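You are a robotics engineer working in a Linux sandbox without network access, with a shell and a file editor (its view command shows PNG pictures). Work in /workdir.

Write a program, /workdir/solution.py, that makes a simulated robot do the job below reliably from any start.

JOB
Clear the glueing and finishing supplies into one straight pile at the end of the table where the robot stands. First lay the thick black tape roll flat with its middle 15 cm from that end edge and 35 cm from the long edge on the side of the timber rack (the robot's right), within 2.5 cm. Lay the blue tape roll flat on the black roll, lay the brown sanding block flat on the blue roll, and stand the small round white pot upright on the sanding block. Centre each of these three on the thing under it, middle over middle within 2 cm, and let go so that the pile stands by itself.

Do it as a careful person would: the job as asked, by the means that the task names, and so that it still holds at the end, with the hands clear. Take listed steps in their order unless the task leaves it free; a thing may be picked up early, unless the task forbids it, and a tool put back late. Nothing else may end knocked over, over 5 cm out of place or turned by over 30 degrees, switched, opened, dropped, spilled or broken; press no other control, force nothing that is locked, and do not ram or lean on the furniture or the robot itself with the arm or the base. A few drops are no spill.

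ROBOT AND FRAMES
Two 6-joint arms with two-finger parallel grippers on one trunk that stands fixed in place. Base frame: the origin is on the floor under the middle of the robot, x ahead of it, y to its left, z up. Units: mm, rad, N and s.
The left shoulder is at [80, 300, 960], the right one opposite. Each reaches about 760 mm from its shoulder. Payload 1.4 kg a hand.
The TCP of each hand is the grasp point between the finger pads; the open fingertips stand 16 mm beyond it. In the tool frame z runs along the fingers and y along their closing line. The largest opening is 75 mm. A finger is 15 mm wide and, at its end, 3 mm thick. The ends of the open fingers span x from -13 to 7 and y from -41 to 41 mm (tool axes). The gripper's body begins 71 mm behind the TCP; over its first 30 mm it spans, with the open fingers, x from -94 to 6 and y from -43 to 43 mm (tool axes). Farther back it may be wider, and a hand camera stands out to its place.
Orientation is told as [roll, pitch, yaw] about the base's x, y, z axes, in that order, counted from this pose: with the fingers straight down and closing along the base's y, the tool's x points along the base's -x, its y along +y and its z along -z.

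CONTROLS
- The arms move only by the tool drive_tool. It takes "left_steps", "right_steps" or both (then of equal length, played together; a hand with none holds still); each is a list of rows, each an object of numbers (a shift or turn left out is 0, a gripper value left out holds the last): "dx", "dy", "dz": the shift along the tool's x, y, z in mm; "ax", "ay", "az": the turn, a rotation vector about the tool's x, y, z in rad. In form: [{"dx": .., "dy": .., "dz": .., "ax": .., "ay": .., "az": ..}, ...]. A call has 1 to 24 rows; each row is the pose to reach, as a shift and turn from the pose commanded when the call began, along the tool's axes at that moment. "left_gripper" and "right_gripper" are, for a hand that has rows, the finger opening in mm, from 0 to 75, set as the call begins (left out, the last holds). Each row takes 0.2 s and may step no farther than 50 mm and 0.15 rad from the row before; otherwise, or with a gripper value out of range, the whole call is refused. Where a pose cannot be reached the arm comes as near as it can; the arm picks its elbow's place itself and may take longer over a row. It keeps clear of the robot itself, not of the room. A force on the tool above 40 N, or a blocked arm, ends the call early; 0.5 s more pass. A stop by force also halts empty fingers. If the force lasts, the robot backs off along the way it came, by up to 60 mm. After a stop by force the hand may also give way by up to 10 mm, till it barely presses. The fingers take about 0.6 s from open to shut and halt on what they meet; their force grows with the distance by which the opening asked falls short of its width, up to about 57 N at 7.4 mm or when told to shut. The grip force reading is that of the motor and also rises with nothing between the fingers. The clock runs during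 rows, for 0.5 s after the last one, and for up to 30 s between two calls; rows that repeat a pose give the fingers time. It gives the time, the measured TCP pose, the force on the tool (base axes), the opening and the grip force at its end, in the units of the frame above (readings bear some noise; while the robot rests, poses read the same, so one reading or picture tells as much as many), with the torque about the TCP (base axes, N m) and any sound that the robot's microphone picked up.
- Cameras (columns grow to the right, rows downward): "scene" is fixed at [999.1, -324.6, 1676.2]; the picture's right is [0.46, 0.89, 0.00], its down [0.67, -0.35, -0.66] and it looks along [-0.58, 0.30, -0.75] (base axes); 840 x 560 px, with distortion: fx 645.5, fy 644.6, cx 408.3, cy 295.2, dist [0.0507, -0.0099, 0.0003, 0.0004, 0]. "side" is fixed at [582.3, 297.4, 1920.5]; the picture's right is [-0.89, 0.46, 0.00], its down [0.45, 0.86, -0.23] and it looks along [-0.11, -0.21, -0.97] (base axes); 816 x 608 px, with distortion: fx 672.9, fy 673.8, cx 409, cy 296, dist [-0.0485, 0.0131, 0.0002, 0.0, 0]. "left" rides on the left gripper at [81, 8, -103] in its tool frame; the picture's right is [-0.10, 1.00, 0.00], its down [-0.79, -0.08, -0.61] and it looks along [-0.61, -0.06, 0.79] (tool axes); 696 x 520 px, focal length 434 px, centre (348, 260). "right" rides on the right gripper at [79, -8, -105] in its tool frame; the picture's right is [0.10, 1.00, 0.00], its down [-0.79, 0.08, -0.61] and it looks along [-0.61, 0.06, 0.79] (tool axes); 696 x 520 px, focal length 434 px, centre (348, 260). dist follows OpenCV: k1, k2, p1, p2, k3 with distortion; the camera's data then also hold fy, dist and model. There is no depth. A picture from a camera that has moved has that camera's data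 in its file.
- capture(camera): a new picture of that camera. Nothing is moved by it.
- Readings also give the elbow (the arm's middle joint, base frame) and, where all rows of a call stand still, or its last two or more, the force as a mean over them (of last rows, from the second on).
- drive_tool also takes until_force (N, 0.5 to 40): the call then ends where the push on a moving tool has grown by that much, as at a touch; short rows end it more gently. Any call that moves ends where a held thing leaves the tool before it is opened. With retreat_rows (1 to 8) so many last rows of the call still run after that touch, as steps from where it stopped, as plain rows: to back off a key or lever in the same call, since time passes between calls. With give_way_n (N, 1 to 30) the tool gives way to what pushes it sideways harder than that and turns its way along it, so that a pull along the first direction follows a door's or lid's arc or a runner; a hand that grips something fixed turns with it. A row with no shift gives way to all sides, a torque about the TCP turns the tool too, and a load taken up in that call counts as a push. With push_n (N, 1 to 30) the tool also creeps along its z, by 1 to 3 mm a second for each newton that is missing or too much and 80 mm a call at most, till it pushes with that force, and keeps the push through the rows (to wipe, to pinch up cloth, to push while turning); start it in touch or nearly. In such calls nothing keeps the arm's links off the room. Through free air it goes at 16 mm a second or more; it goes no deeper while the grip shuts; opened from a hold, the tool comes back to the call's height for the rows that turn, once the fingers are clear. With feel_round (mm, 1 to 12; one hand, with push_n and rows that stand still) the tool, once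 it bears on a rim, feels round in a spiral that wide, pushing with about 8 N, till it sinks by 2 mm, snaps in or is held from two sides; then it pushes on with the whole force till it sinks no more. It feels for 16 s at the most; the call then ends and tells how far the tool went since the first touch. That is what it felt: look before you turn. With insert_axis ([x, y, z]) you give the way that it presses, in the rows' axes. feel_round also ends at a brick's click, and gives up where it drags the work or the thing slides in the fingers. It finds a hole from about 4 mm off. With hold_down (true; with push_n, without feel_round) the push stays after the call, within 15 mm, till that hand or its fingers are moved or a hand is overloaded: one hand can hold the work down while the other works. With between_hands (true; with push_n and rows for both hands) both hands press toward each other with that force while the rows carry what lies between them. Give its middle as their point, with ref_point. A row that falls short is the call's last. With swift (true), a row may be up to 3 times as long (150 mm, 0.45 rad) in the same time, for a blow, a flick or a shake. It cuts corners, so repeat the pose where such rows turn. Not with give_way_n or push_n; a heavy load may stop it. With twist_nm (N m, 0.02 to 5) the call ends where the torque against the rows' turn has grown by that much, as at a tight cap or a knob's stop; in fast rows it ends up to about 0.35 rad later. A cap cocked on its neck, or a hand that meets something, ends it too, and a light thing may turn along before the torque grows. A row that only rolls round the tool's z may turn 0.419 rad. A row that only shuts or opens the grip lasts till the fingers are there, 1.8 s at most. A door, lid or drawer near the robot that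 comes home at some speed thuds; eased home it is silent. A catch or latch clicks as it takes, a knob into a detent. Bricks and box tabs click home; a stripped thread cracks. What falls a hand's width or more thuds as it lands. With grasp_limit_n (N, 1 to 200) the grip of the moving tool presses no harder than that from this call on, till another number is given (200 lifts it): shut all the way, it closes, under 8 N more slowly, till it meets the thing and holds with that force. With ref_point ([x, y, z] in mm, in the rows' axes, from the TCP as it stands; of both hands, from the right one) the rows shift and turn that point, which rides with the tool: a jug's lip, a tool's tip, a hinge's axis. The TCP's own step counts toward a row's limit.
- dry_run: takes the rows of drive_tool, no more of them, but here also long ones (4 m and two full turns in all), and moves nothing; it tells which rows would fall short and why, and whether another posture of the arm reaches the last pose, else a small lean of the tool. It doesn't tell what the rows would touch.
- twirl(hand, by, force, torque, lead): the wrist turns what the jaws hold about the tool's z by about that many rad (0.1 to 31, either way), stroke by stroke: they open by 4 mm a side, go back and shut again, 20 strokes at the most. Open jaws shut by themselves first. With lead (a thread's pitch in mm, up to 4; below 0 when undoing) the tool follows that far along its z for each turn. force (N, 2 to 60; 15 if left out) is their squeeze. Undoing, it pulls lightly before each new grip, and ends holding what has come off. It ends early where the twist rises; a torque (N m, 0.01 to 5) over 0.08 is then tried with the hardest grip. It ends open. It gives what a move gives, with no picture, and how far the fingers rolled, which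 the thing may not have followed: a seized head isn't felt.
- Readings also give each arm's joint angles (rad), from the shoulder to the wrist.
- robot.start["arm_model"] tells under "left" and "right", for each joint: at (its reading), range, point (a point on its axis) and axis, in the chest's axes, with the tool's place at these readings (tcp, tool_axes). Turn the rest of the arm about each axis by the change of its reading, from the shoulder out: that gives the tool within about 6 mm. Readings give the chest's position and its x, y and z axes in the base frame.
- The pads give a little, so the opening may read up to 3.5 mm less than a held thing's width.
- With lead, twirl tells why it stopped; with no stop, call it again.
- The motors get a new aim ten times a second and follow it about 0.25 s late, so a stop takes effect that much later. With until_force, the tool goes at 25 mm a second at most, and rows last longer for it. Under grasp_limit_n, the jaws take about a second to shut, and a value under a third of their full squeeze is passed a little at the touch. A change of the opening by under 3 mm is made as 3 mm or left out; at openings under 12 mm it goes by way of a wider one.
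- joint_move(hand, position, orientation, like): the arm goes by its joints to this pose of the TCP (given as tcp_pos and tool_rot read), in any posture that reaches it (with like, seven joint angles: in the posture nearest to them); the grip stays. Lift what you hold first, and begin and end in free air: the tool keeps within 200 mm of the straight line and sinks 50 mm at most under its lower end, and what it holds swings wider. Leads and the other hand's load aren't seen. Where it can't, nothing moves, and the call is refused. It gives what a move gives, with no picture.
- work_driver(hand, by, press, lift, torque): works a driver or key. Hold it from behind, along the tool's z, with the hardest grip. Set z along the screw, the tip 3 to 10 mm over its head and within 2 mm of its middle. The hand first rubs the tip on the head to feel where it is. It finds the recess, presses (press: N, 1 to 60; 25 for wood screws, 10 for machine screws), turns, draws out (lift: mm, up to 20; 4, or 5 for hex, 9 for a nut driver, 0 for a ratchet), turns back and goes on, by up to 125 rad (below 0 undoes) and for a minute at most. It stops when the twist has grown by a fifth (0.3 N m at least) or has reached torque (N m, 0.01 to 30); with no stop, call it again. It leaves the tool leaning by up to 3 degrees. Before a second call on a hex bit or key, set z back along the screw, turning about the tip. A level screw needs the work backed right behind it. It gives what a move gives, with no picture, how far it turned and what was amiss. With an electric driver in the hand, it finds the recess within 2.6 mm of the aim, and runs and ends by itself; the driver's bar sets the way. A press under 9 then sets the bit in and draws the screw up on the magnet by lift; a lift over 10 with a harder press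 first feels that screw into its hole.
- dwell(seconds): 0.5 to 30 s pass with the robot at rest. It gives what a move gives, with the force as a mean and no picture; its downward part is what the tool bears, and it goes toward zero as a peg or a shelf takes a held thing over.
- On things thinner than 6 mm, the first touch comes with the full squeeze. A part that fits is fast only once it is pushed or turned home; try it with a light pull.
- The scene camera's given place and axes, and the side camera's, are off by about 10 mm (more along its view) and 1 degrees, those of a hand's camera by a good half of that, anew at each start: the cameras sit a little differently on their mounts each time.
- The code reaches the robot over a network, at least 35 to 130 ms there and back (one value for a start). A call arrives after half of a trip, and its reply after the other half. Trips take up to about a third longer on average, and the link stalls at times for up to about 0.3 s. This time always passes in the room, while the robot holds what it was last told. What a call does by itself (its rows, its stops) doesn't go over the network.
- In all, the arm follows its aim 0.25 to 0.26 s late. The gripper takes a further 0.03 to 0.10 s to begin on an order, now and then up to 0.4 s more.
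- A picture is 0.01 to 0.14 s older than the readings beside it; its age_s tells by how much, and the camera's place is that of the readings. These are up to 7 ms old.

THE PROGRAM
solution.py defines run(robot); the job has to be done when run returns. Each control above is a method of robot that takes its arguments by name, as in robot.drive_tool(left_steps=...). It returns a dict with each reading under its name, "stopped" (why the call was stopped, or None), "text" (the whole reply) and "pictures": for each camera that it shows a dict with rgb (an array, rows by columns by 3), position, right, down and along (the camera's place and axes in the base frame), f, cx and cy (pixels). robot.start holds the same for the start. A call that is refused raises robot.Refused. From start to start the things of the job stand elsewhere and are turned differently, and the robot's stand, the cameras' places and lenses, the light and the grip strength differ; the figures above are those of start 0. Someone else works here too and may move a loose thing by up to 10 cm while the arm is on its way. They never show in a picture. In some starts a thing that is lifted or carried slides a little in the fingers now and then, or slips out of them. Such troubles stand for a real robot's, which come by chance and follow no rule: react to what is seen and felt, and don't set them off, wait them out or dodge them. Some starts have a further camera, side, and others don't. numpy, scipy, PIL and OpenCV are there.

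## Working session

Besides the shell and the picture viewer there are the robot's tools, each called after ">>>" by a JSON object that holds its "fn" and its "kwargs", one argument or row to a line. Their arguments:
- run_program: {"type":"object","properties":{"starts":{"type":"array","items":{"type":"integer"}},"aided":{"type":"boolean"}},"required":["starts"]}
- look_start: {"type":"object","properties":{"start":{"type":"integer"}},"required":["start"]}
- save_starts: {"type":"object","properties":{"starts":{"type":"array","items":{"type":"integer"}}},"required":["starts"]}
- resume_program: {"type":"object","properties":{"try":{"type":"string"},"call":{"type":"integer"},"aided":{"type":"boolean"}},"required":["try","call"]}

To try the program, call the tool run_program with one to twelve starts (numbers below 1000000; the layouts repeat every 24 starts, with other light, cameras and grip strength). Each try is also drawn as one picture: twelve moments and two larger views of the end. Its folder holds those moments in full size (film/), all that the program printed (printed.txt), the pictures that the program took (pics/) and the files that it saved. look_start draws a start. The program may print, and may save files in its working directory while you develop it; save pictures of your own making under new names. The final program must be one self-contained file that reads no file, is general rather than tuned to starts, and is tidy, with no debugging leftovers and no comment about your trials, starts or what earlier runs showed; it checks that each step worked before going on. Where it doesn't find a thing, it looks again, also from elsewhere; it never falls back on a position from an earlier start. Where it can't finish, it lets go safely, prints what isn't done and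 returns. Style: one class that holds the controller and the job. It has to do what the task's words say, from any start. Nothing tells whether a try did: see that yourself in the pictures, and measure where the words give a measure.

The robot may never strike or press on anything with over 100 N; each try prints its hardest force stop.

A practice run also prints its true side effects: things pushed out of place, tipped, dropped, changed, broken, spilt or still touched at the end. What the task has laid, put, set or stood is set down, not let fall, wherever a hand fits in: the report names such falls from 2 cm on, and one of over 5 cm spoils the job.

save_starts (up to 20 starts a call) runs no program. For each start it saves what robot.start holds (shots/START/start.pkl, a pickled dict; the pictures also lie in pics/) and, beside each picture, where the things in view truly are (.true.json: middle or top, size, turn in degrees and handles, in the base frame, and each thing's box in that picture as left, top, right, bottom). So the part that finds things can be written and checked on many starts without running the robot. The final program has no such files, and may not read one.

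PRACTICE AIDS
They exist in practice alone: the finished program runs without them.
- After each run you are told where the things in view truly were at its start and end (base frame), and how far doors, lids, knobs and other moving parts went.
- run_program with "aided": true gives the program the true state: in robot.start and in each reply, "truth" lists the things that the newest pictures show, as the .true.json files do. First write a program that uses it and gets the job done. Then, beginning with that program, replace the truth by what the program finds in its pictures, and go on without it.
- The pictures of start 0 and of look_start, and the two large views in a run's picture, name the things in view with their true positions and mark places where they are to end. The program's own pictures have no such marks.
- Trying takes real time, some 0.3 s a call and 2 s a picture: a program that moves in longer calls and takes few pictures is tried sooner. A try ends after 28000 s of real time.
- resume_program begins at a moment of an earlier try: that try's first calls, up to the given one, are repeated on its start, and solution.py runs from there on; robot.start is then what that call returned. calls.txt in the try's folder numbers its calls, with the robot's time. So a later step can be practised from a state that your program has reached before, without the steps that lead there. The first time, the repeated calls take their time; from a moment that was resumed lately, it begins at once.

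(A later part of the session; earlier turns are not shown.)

View /workdir/runs/003_start0/film.png

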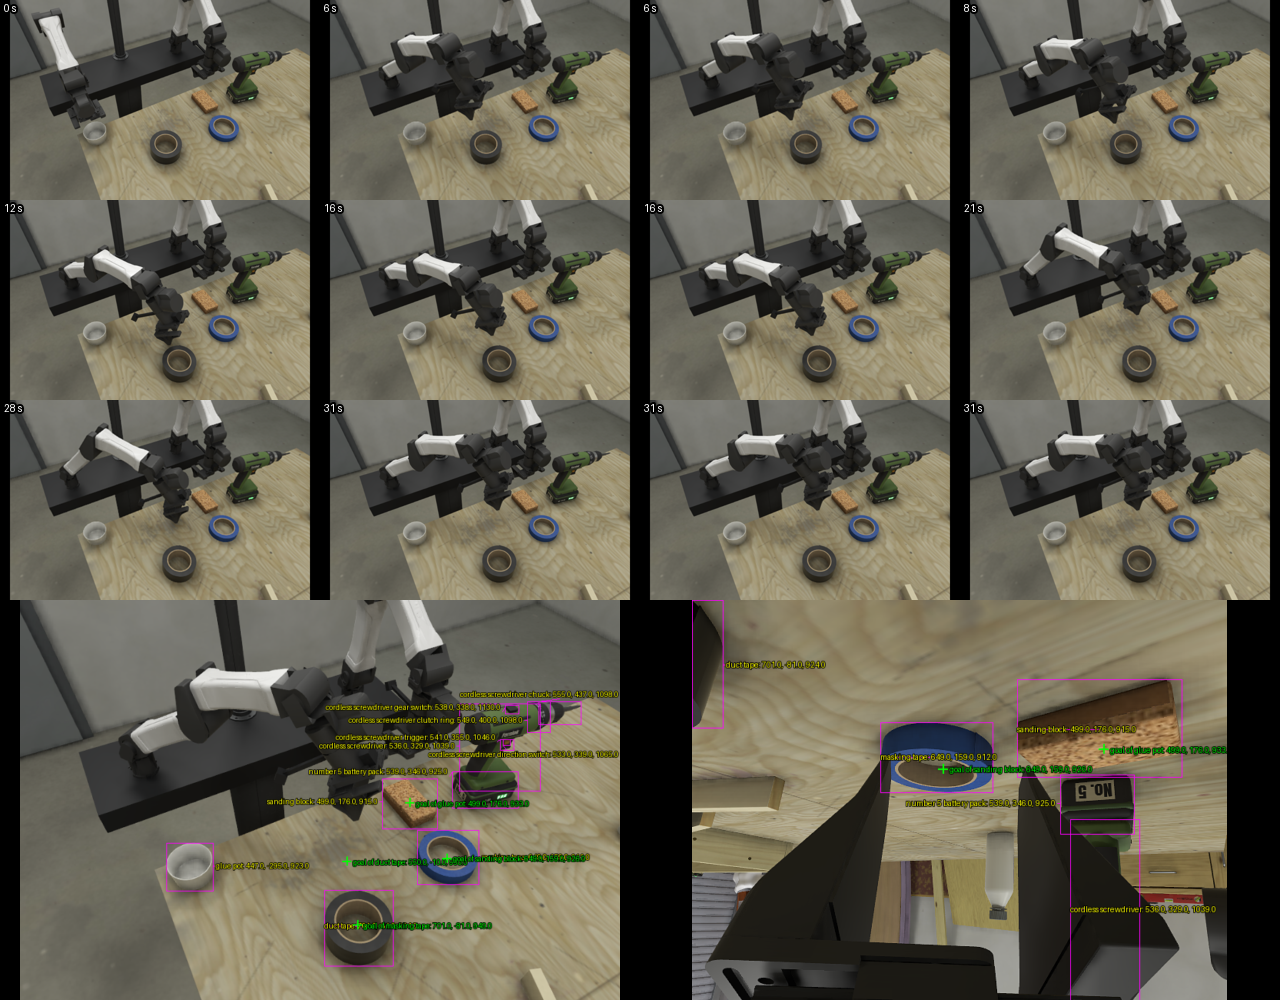

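```bash
cd /workdir && cat > dev/tile.py <<'E'
import sys,cv2,numpy as np,os
out=sys.argv[1]; cols=int(sys.argv[2]); w=int(sys.argv[3]); ims=[]
for f in sys.argv[4:]:
    im=cv2.imread(f); h=int(w*0.747)
    im=cv2.resize(im,(w,h),interpolation=cv2.INTER_AREA)
    if 'left' in f or 'right' in f: im=im[::-1,::-1].copy()
    cv2.putText(im,os.path.basename(f)[:-4],(5,18),0,0.55,(0,255,255),2); ims.append(im)
while len(ims)%cols: ims.append(np.zeros_like(ims[0]))
cv2.imwrite(out,np.vstack([np.hstack(ims[i:i+cols]) for i in range(0,len(ims),cols)]))
E
P=runs/003_start0/pics; python3 dev/tile.py /tmp/a.png 3 600 $P/003_right.png $P/006_right.png $P/010_right.png $P/014_right.png $P/017_right.png $P/037_right.png
python3 - <<'E'
import pickle,numpy as np,glob,cv2
from scipy.spatial.transform import Rotation as Rot
R0=np.diag([-1.,1,-1])
for h in ('left','right'):
  A=[]
  for s in range(0,14):
    if s==7: continue
    d=pickle.load(open(f'/workdir/shots/{s}/start.pkl','rb')); p=d['pictures'][h]
    R=Rot.from_euler('xyz',d[h+'_tool_rot']).as_matrix()@R0
    if s<5: print(h,s,np.round(R.T@(p['position']-d[h+'_tcp_pos']),1),np.round(R.T@p['along'],3),np.round(R.T@p['right'],3),p['f'],p['cx'],p['cy'],p['rgb'].shape,p.get('dist'))
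E
```

```text
left 0 [  80.1    7.1 -103.4] [-0.611 -0.061  0.79 ] [-0.098  0.995  0.001] 433.6 348.0 260.0 (520, 696, 3) None
left 1 [  80.2    7.7 -105.1] [-0.608 -0.06   0.792] [-0.098  0.995  0.   ] 433.6 348.0 260.0 (520, 696, 3) None
left 2 [  77.9    8.  -105.5] [-0.609 -0.056  0.791] [-0.095  0.995 -0.002] 433.6 348.0 260.0 (520, 696, 3) None
left 3 [  78.9    6.8 -105.2] [-0.61 -0.06  0.79] [-0.098  0.995  0.001] 433.6 348.0 260.0 (520, 696, 3) None
left 4 [  80.7    6.7 -105.3] [-0.61  -0.058  0.79 ] [-0.095  0.995 -0.   ] 433.6 348.0 260.0 (520, 696, 3) None
right 0 [  79.4   -8.2 -105.3] [-0.61   0.059  0.79 ] [0.097 0.995 0.001] 433.6 348.0 260.0 (520, 696, 3) None
right 1 [  78.9   -7.4 -105.4] [-0.609  0.059  0.791] [0.097 0.995 0.001] 433.6 348.0 260.0 (520, 696, 3) None
right 2 [  79.5   -8.2 -105.8] [-0.609  0.062  0.791] [ 0.1    0.995 -0.001] 433.6 348.0 260.0 (520, 696, 3) None
right 3 [  79.8   -7.5 -105.2] [-0.611  0.059  0.79 ] [0.098 0.995 0.001] 433.6 348.0 260.0 (520, 696, 3) None
right 4 [  79.3   -7.2 -105.6] [-0.609  0.06   0.791] [ 0.098  0.995 -0.   ] 433.6 348.0 260.0 (520, 696, 3) None
```

View /tmp/a.png

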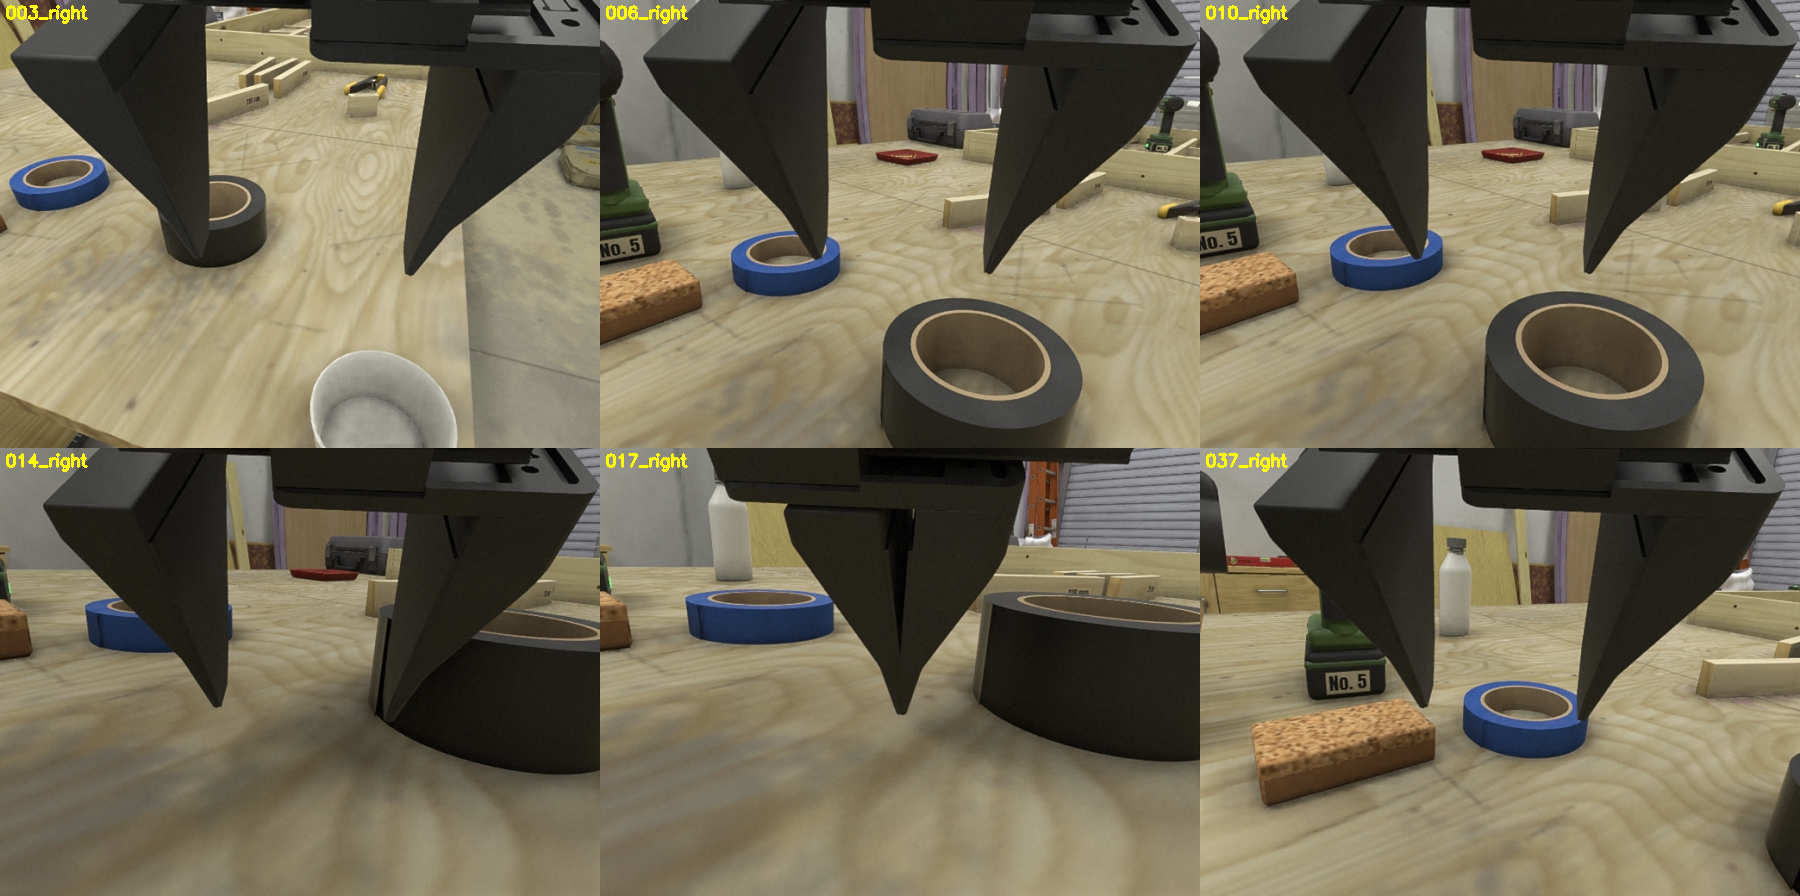

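```bash
cd /workdir && python3 - <<'E'
import pickle,numpy as np,cv2
P='runs/003_start0/pics/'
ims=[cv2.imread(P+f) for f in ('003_right.png','019_right.png')]
out=[]
for im in ims:
    im=(255*(im/255.)**0.55).astype(np.uint8)[160:]
    im=cv2.resize(im,None,fx=2,fy=2,interpolation=cv2.INTER_CUBIC)
    for u in range(0,696,50):
        cv2.line(im,(2*u,0),(2*u,720),(0,255,255),1) if u%100==0 else None; cv2.putText(im,str(u),(2*u+2,12),0,0.45,(0,0,255),1)
    for v in range(200,520,50):
        cv2.line(im,(0,2*(v-160)),(1392,2*(v-160)),(0,255,255),1) if v%100==0 else None; cv2.putText(im,str(v),(2,2*(v-160)),0,0.45,(0,0,255),1)
    out.append(im)
cv2.imwrite('/tmp/a.png',np.vstack(out))
# tips over starts
from scipy.spatial.transform import Rotation as Rot
R0=np.diag([-1.,1,-1])
tiles=[]
for h in ('left','right'):
  acc=[]
  for s in range(40):
    if s in(7,31): continue
    d=pickle.load(open(f'/workdir/shots/{s}/start.pkl','rb')); acc.append(d['pictures'][h]['rgb'].astype(float))
  tiles.append(np.mean(acc,0))
cv2.imwrite('/tmp/b.png',np.hstack(tiles)[:,:,::-1].astype(np.uint8))
E
```

```text
(no output)
```

View /tmp/a.png

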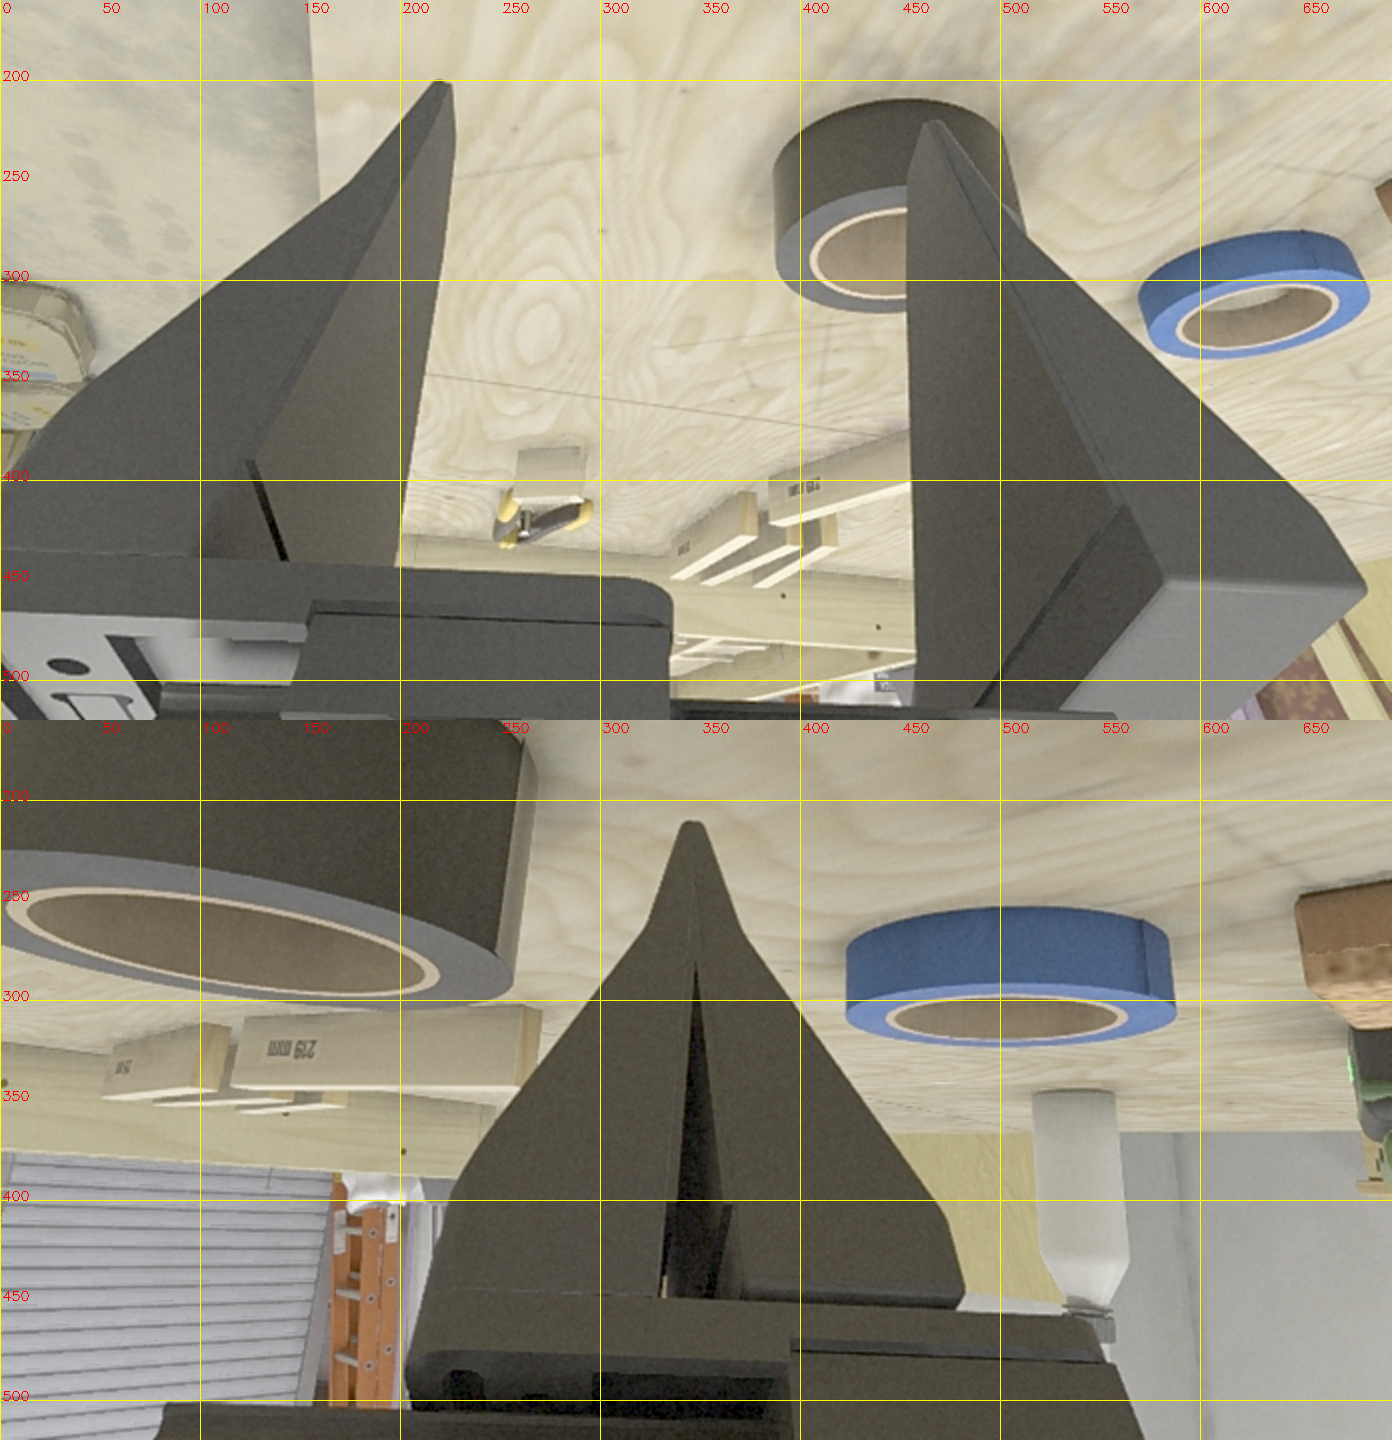

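View /tmp/b.png

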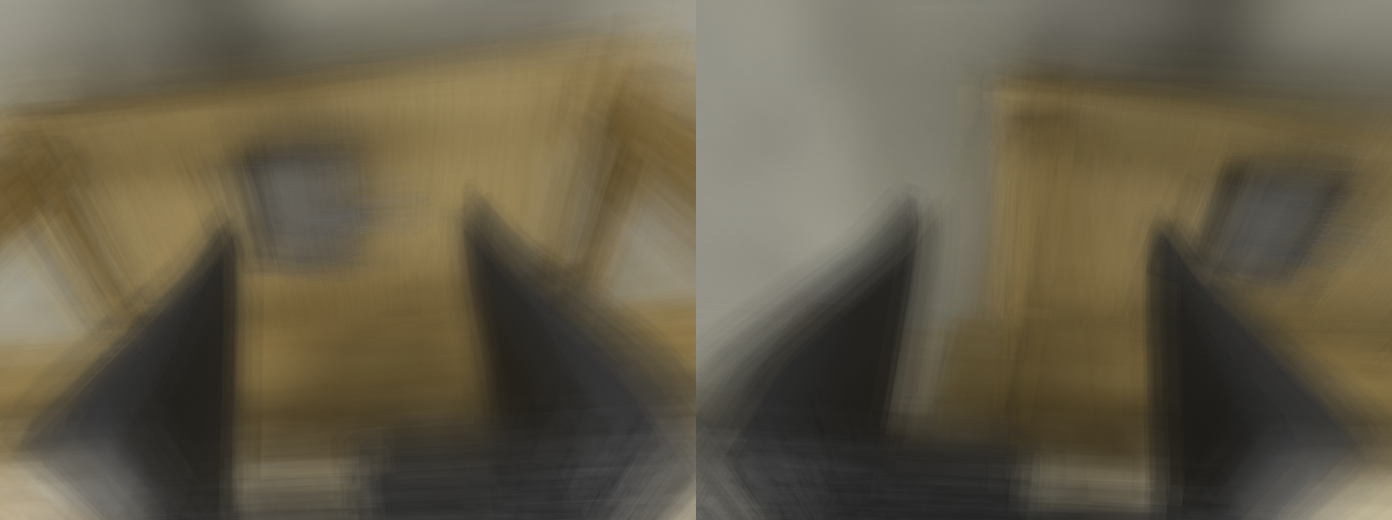

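```bash
cd /workdir && python3 - <<'E'
import numpy as np
pos=np.array([79.4,-8.2,-105.3]); al=np.array([-0.61,0.059,0.79]); ri=np.array([0.097,0.995,0.001]); dn=np.cross(al,ri)
def ray(u,v): return al+ri*(u-348)/433.6+dn*(v-260)/433.6
def tri(a,b,s):
    ra,rb=ray(*a),ray(*b); A=np.c_[ra,-rb]; t=np.linalg.lstsq(A,np.array([0,s*37.5,0]),rcond=None)[0]
    return pos+rb*t[1], np.linalg.norm(A@t-[0,s*37.5,0])
for n,a,b,s in [('tip+',(467,221),(349,211),1),('kink+',(508,271),(371,262),1),('out+',(660,416),(473,409),1),('base out',(683,456),(482,446),1),('base in',(583,450),(368,440),1),('padbase',(564,413),(362,403),1),('tip-',(220,200),(343,211),-1),('kink-',(176,251),(323,262),-1),('out-',(35,358),(233,382),-1),('rail',(333,465),(553,478),-1)]:
    p,e=tri(a,b,s); print(n,np.round(p,1),round(e,1))
for n,a,s in [('far+',(454,250),1),('far+',(453,265),1),('far+',(455,400),1),('far+',(457,510),1),('far-',(226,205),-1),('far-',(227,228),-1),('far-',(226,245),-1),('far-',(197,443),-1)]:
    r=ray(*a); t=(s*37.5-pos[1]-0.5)/r[1]; print(n,np.round(pos+t*r,1))
E
```

```text
tip+ [ 9.1 -1.1 10.7] 0.0
kink+ [  9.    4.8 -14.2] 0.4
out+ [  9.   22.5 -57.4] 0.7
base out [  9.   22.5 -64.8] 0.1
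base in [ 11.6   1.8 -66.3] 0.2
padbase [ 12.1   0.9 -59.6] 0.3
tip- [ 9.5 -3.   9.7] 0.2
kink- [  9.6  -8.  -16.6] 0.1
out- [  7.7 -23.5 -53.7] 2.2
rail [  8.7  33.7 -69.8] 0.3
far+ [-6.1 37.  15.7]
far+ [-10.1  37.   12.4]
far+ [-35.8  37.  -24. ]
far+ [-53.4  37.  -49.4]
far- [ 10.  -38.    6.7]
far- [  2.5 -38.    5.6]
far- [ -1.9 -38.    2.8]
far- [-34.6 -38.  -43.2]
```

```bash
cd /workdir && cat > dev/fcal.py <<'E'
# learn the fingers' outline from all start pictures
import pickle,numpy as np,cv2,glob
from scipy.spatial.transform import Rotation as Rot
from scipy.optimize import least_squares
from scipy.sparse import lil_matrix
R0=np.diag([-1.,1,-1])
V=[]
for s in range(40):
    if s in (7,31): continue
    d=pickle.load(open(f'shots/{s}/start.pkl','rb'))
    for h in ('left','right'):
        p=d['pictures'][h]; R=Rot.from_euler('xyz',d[h+'_tool_rot']).as_matrix()@R0
        V.append(dict(s=s,h=h,pos=R.T@(p['position']-d[h+'_tcp_pos']),ax=np.array([p['right'],p['down'],p['along']])@R,
            img=np.log(cv2.GaussianBlur(p['rgb'].astype(np.float32),(0,0),1).mean(2)+10),rgb=p['rgb'],gap=d[h+'_finger_gap'],x=np.zeros(6)))
def proj(v,x,P):
    c=(P-v['pos']-x[:3])@(v['ax']@Rot.from_rotvec(x[3:]).as_matrix().T).T
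    return c[:,:2]/c[:,2:]*433.6+[348,260]
def lines(g,gap):
    zt,t0,zk,tk,t2,x0,z0,x1,t3=g
    out=[]
    for s in (1,-1):
        y=gap/2
        pts=np.array([[7,t2,-50],[7,tk,zk],[7,t0,zt],[7,t3,zt],[x0,0,z0],[x1,0,-35]],float)
        pts[:,1]=s*(pts[:,1]+y)
        for i,(a,b,n) in enumerate(zip(pts[:-1],pts[1:],(12,8,3,5,12))):
            t=np.linspace(0.12,0.88,n)[:,None] if n>3 else np.array([[.4],[.5],[.6]])
            out.append((a+(b-a)*t,np.tile((b-a)/np.linalg.norm(b-a)*s,(n,1))))
    return np.vstack([o[0] for o in out]),np.vstack([o[1] for o in out])
g=np.array([12.,2,-13,6.5,21,-10,12,-42,0])
def match(v,g,L):
    P,T=lines(g,v['gap']); u=proj(v,v['x'],P); t=proj(v,v['x'],P+T*0.1)-u; t/=np.linalg.norm(t,axis=1)[:,None]
    n=np.c_[-t[:,1],t[:,0]]; o=np.arange(-L,L+.1,.5)
    q=(u[:,None]+n[:,None]*o[None,:,None]).astype(np.float32)
    pr=cv2.remap(v['img'],q[...,0],q[...,1],cv2.INTER_LINEAR,borderMode=cv2.BORDER_REPLICATE)
    gr=pr[:,3:]-pr[:,:-3]; k=gr.argmax(1); ok=(gr.max(1)>0.08)&(u[:,0]>5)&(u[:,0]<690)
    return u+n*(o[k]+.75)[:,None],n,ok
sig=np.array([4,4,4,.01,.01,.01])
for it,L in enumerate((30,20,10,6,4,3,3)):
    M=[match(v,g,L) for v in V]
    def res(v,m,x,g):
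        return np.r_[((proj(v,x,lines(g,v['gap'])[0])-m[0])*m[1]).sum(1)*m[2]]
    for v,m in zip(V,M):
        sc=max(L/6,.5)
        f=lambda x:np.r_[(lambda r:np.sign(r)*sc*np.sqrt(np.log1p((r/sc)**2)))(res(v,m,x,g))/.5,x/sig]
        v['x']=least_squares(f,v['x'],x_scale=sig).x
    if it>1:
        n=len(V)
        def F(z):
            r=[]
            for i,(v,m) in enumerate(zip(V,M)):
                x=z[9+6*i:15+6*i]; e=res(v,m,x,z[:9]); r.append(np.r_[np.sign(e)*np.sqrt(np.log1p((e/.7)**2))*1.4,x/sig])
            return np.concatenate(r)
        k=len(M[0][2])+6; S=lil_matrix((n*k,9+6*n))
        for i in range(n): S[i*k:(i+1)*k,:9]=1; S[i*k:(i+1)*k,9+6*i:15+6*i]=1
        z=least_squares(F,np.r_[g,np.concatenate([v['x'] for v in V])],jac_sparsity=S,x_scale=np.r_[np.ones(9),np.tile(sig,n)],max_nfev=12).x
        g=z[:9]
        for i,v in enumerate(V): v['x']=z[9+6*i:15+6*i]
    r=np.concatenate([res(v,m,v['x'],g)[m[2]] for v,m in zip(V,M)])
    print(L,np.round(g,2),np.median(abs(r)).round(2),len(r)/len(V))
X=np.array([v['x'] for v in V]); print('mean',X.mean(0).round(3),'sd',X.std(0).round(3),'max',abs(X).max(0).round(3))
for h in ('left','right'): print(h,np.mean([v['pos'] for v in V if v['h']==h],0),np.std([v['pos'] for v in V if v['h']==h],0),np.mean([v['x'] for v in V if v['h']==h],0).round(3))
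t=[]
for v in V[:6]:
    im=v['rgb'].copy()
    for p in proj(v,v['x'],lines(g,v['gap'])[0]): cv2.circle(im,tuple(int(round(a)) for a in p),1,(255,0,0),-1)
    t.append(im[150:450])
cv2.imwrite('/tmp/a.png',np.vstack([np.hstack(t[i:i+2]) for i in (0,2,4)])[:,:,::-1])
E
time python3 dev/fcal.py
```

```text
30 [ 12.    2.  -13.    6.5  21.  -10.   12.  -42.    0. ] 0.51 75.28947368421052
20 [ 12.    2.  -13.    6.5  21.  -10.   12.  -42.    0. ] 0.52 78.6842105263158
10 [ 11.96   1.71 -14.48   6.32  21.08  -9.41  12.77 -41.65  -1.02] 0.19 77.53947368421052
6 [ 12.2    1.77 -13.95   6.33  21.33  -8.75  13.93 -41.94  -1.01] 0.24 76.75
4 [ 12.19   1.74 -14.09   6.34  21.29  -8.54  14.16 -42.    -0.97] 0.24 76.48684210526316
3 [ 12.2    1.75 -13.93   6.28  21.28  -8.45  14.29 -42.05  -0.96] 0.23 76.3157894736842
3 [ 12.29   1.76 -14.04   6.36  21.33  -8.36  14.36 -42.04  -0.92] 0.24 76.28947368421052
mean [-1.597  0.157  0.005 -0.002  0.003 -0.   ] sd [5.111 3.426 5.899 0.007 0.007 0.006] max [1.2405e+01 9.3270e+00 1.7852e+01 2.2000e-02 2.6000e-02 1.7000e-02]
left [  79.30761484    7.50129848 -105.17247976] [0.87122475 0.86953969 0.62155315] [-1.262e+00  1.000e-03 -2.380e-01 -1.000e-03  3.000e-03 -1.000e-03]
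right [  79.28390862   -7.66603182 -105.33124702] [0.46044478 0.40370669 0.22732534] [-1.931  0.312  0.248 -0.002  0.004  0.   ]
real	0m29.707s
user	0m29.013s
sys	0m0.640s
```

View /tmp/a.png

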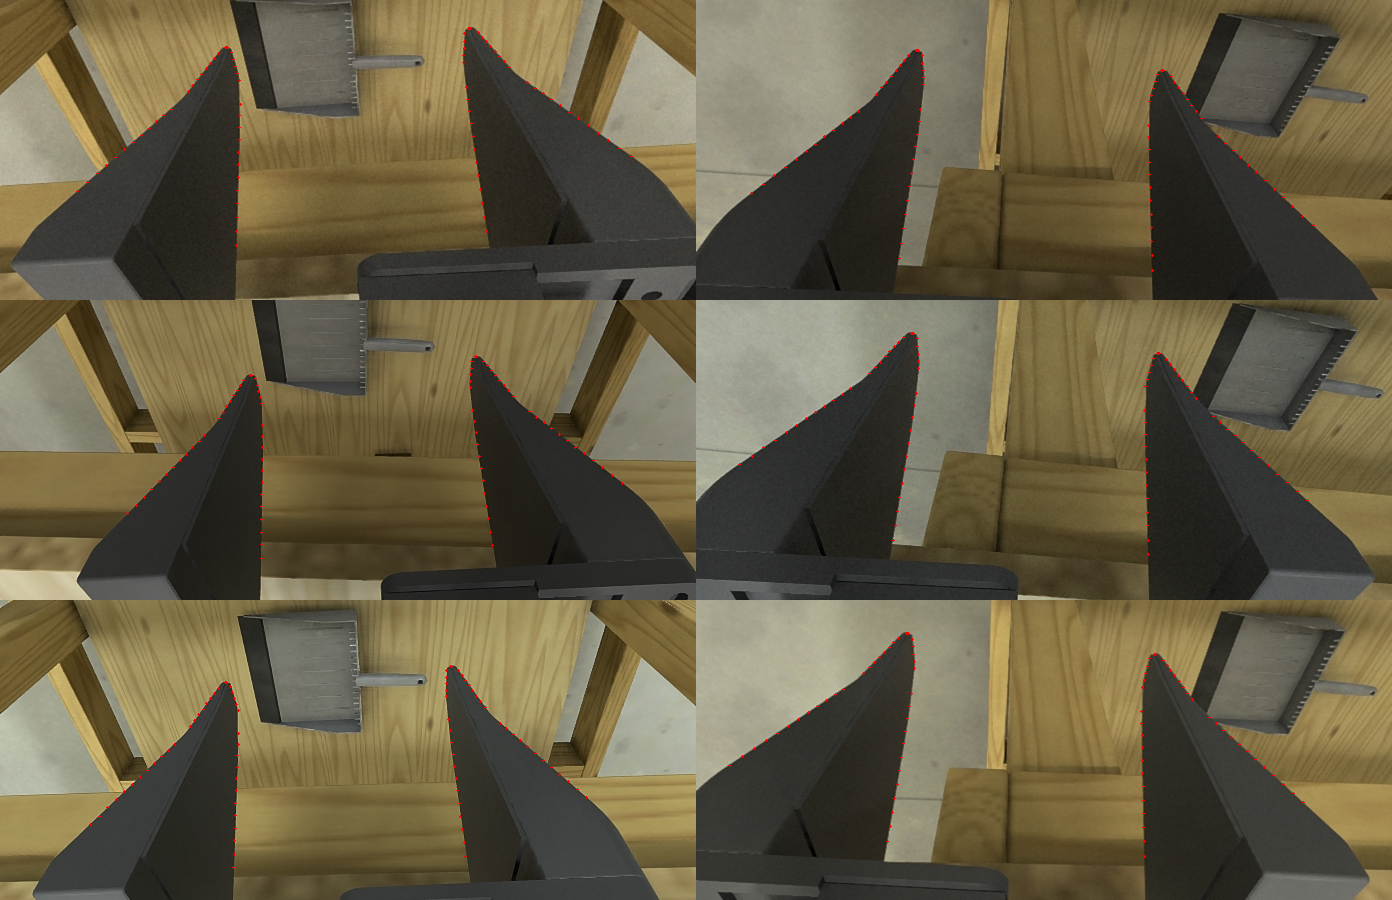

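```bash
cd /workdir && cat > dev/col.py <<'E'
import pickle,numpy as np,cv2,json
import matplotlib; matplotlib.use('Agg')
E
python3 dev/col.py 2>&1 | tail -1
python3 - <<'E'
import pickle,numpy as np,cv2,json
tiles=[]
for s,c in ((19,'scene'),(9,'scene'),(28,'scene'),(6,'side')):
    d=pickle.load(open(f'/workdir/shots/{s}/start.pkl','rb')); p=d['pictures'][c]
    th={t['name']:t for t in json.load(open(f'/workdir/shots/{s}/pics/000_{c}.true.json'))['things']}
    L=np.log(cv2.GaussianBlur(p['rgb'].astype(np.float32),(0,0),0.8)+6)
    F=np.dstack([L.mean(2),L[...,2]-L[...,:2].mean(2),L[...,0]-L[...,1]])
    P=np.array([[x,y,900] for x in range(480,800,10) for y in range(-240,240,10)],float)
    cc=(P-p['position'])@np.array([p['right'],p['down'],p['along']]).T; u=(cc[:,:2]/cc[:,2:]*p['f']+[p['cx'],p['cy']]).astype(int)
    ok=(u>=0).all(1)&(u[:,0]<F.shape[1])&(u[:,1]<F.shape[0]); t=np.median(F[u[ok,1],u[ok,0]],0); F-=t
    print(s,c,t.round(2))
    for n in ('duct tape','masking tape','sanding block','glue pot','cordless screwdriver'):
        b=th[n]['box']; cx,cy=(b[0]+b[2])//2,(b[1]+b[3])//2
        if n=='duct tape': print('  ',n,np.percentile(F[b[1]:b[3],b[0]:b[2],0],[5,25,40]).round(2))
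        k=F[cy-12:cy+12,cx-12:cx+12].reshape(-1,3); print('  ',n,np.percentile(k,[10,50,90],axis=0).T.round(2).tolist())
    print('   table',np.percentile(F[u[ok,1],u[ok,0]],[10,25,75,90],axis=0).T.round(2).tolist())
    row=[p['rgb']]+[np.dstack([np.clip(128+F[...,i]*k,0,255).astype(np.uint8)]*3) for i,k in ((1,300),(2,500))]
    tiles.append(np.hstack([cv2.resize(r,(600,400),interpolation=cv2.INTER_AREA) for r in row]))
cv2.imwrite('/tmp/a.png',np.vstack(tiles)[:,:,::-1])
E
```

```text
ModuleNotFoundError: No module named 'matplotlib'
19 scene [ 4.83 -0.12 -0.02]
   duct tape [-1.59 -0.9  -0.8 ]
   duct tape [[-0.94, -0.71, -0.3], [-0.09, -0.02, 0.13], [-0.01, 0.02, 0.07]]
   masking tape [[-0.49, -0.22, -0.1], [-0.04, -0.0, 0.03], [-0.01, 0.0, 0.02]]
   sanding block [[-0.14, -0.03, 0.04], [-0.28, -0.25, -0.22], [0.16, 0.18, 0.19]]
   glue pot [[-0.33, -0.14, 0.05], [0.13, 0.19, 0.21], [-0.07, -0.06, -0.04]]
   cordless screwdriver [[-1.02, -0.65, -0.29], [-0.18, -0.05, 0.17], [-0.31, -0.24, -0.11]]
   table [[-0.72, -0.27, 0.08, 0.13], [-0.08, -0.04, 0.04, 0.13], [-0.06, -0.01, 0.01, 0.04]]
9 scene [ 5.03 -0.11  0.01]
   duct tape [-1.4  -0.78 -0.61]
   duct tape [[-0.69, -0.43, -0.36], [-0.03, -0.01, 0.02], [-0.01, 0.01, 0.02]]
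   masking tape [[-0.25, -0.07, 0.0], [-0.02, 0.02, 0.04], [-0.02, -0.01, 0.02]]
   sanding block [[-0.19, -0.06, 0.03], [-0.3, -0.26, -0.22], [0.16, 0.17, 0.2]]
   glue pot [[-0.21, -0.05, 0.03], [0.17, 0.18, 0.18], [-0.06, -0.06, -0.06]]
   cordless screwdriver [[-1.44, -0.92, -0.08], [-0.6, -0.25, 0.03], [-0.25, -0.03, 0.21]]
   table [[-0.56, -0.15, 0.06, 0.1], [-0.07, -0.03, 0.03, 0.1], [-0.03, -0.01, 0.01, 0.03]]
28 scene [ 4.88 -0.24  0.08]
   duct tape [-1.47 -0.91 -0.74]
   duct tape [[-0.82, -0.54, -0.18], [-0.08, -0.02, 0.05], [0.0, 0.02, 0.07]]
   masking tape [[-0.37, -0.12, -0.0], [-0.03, -0.0, 0.05], [-0.01, 0.01, 0.03]]
   sanding block [[-0.22, -0.03, 0.07], [-0.32, -0.26, -0.22], [0.16, 0.18, 0.22]]
   glue pot [[-0.12, 0.09, 0.15], [0.18, 0.19, 0.2], [-0.06, -0.06, -0.05]]
   cordless screwdriver [[-1.43, -1.21, -0.68], [-0.12, 0.16, 0.21], [-0.18, -0.04, -0.01]]
   table [[-0.66, -0.18, 0.08, 0.13], [-0.08, -0.03, 0.04, 0.19], [-0.05, -0.01, 0.01, 0.03]]
6 side [ 4.8  -0.23  0.04]
   duct tape [-1.09 -0.74 -0.69]
   duct tape [[-0.52, -0.43, -0.34], [-0.02, 0.0, 0.03], [-0.01, 0.01, 0.02]]
   masking tape [[-0.2, -0.02, 0.04], [0.03, 0.05, 0.06], [-0.02, -0.02, -0.01]]
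   sanding block [[-0.12, -0.01, 0.07], [-0.3, -0.25, -0.2], [0.15, 0.17, 0.2]]
   glue pot [[0.07, 0.14, 0.17], [0.21, 0.21, 0.21], [-0.06, -0.06, -0.06]]
   cordless screwdriver [[-0.91, -0.6, -0.29], [-0.17, -0.06, 0.14], [-0.28, -0.22, -0.08]]
   table [[-0.36, -0.09, 0.06, 0.11], [-0.07, -0.03, 0.03, 0.06], [-0.02, -0.01, 0.01, 0.03]]
```

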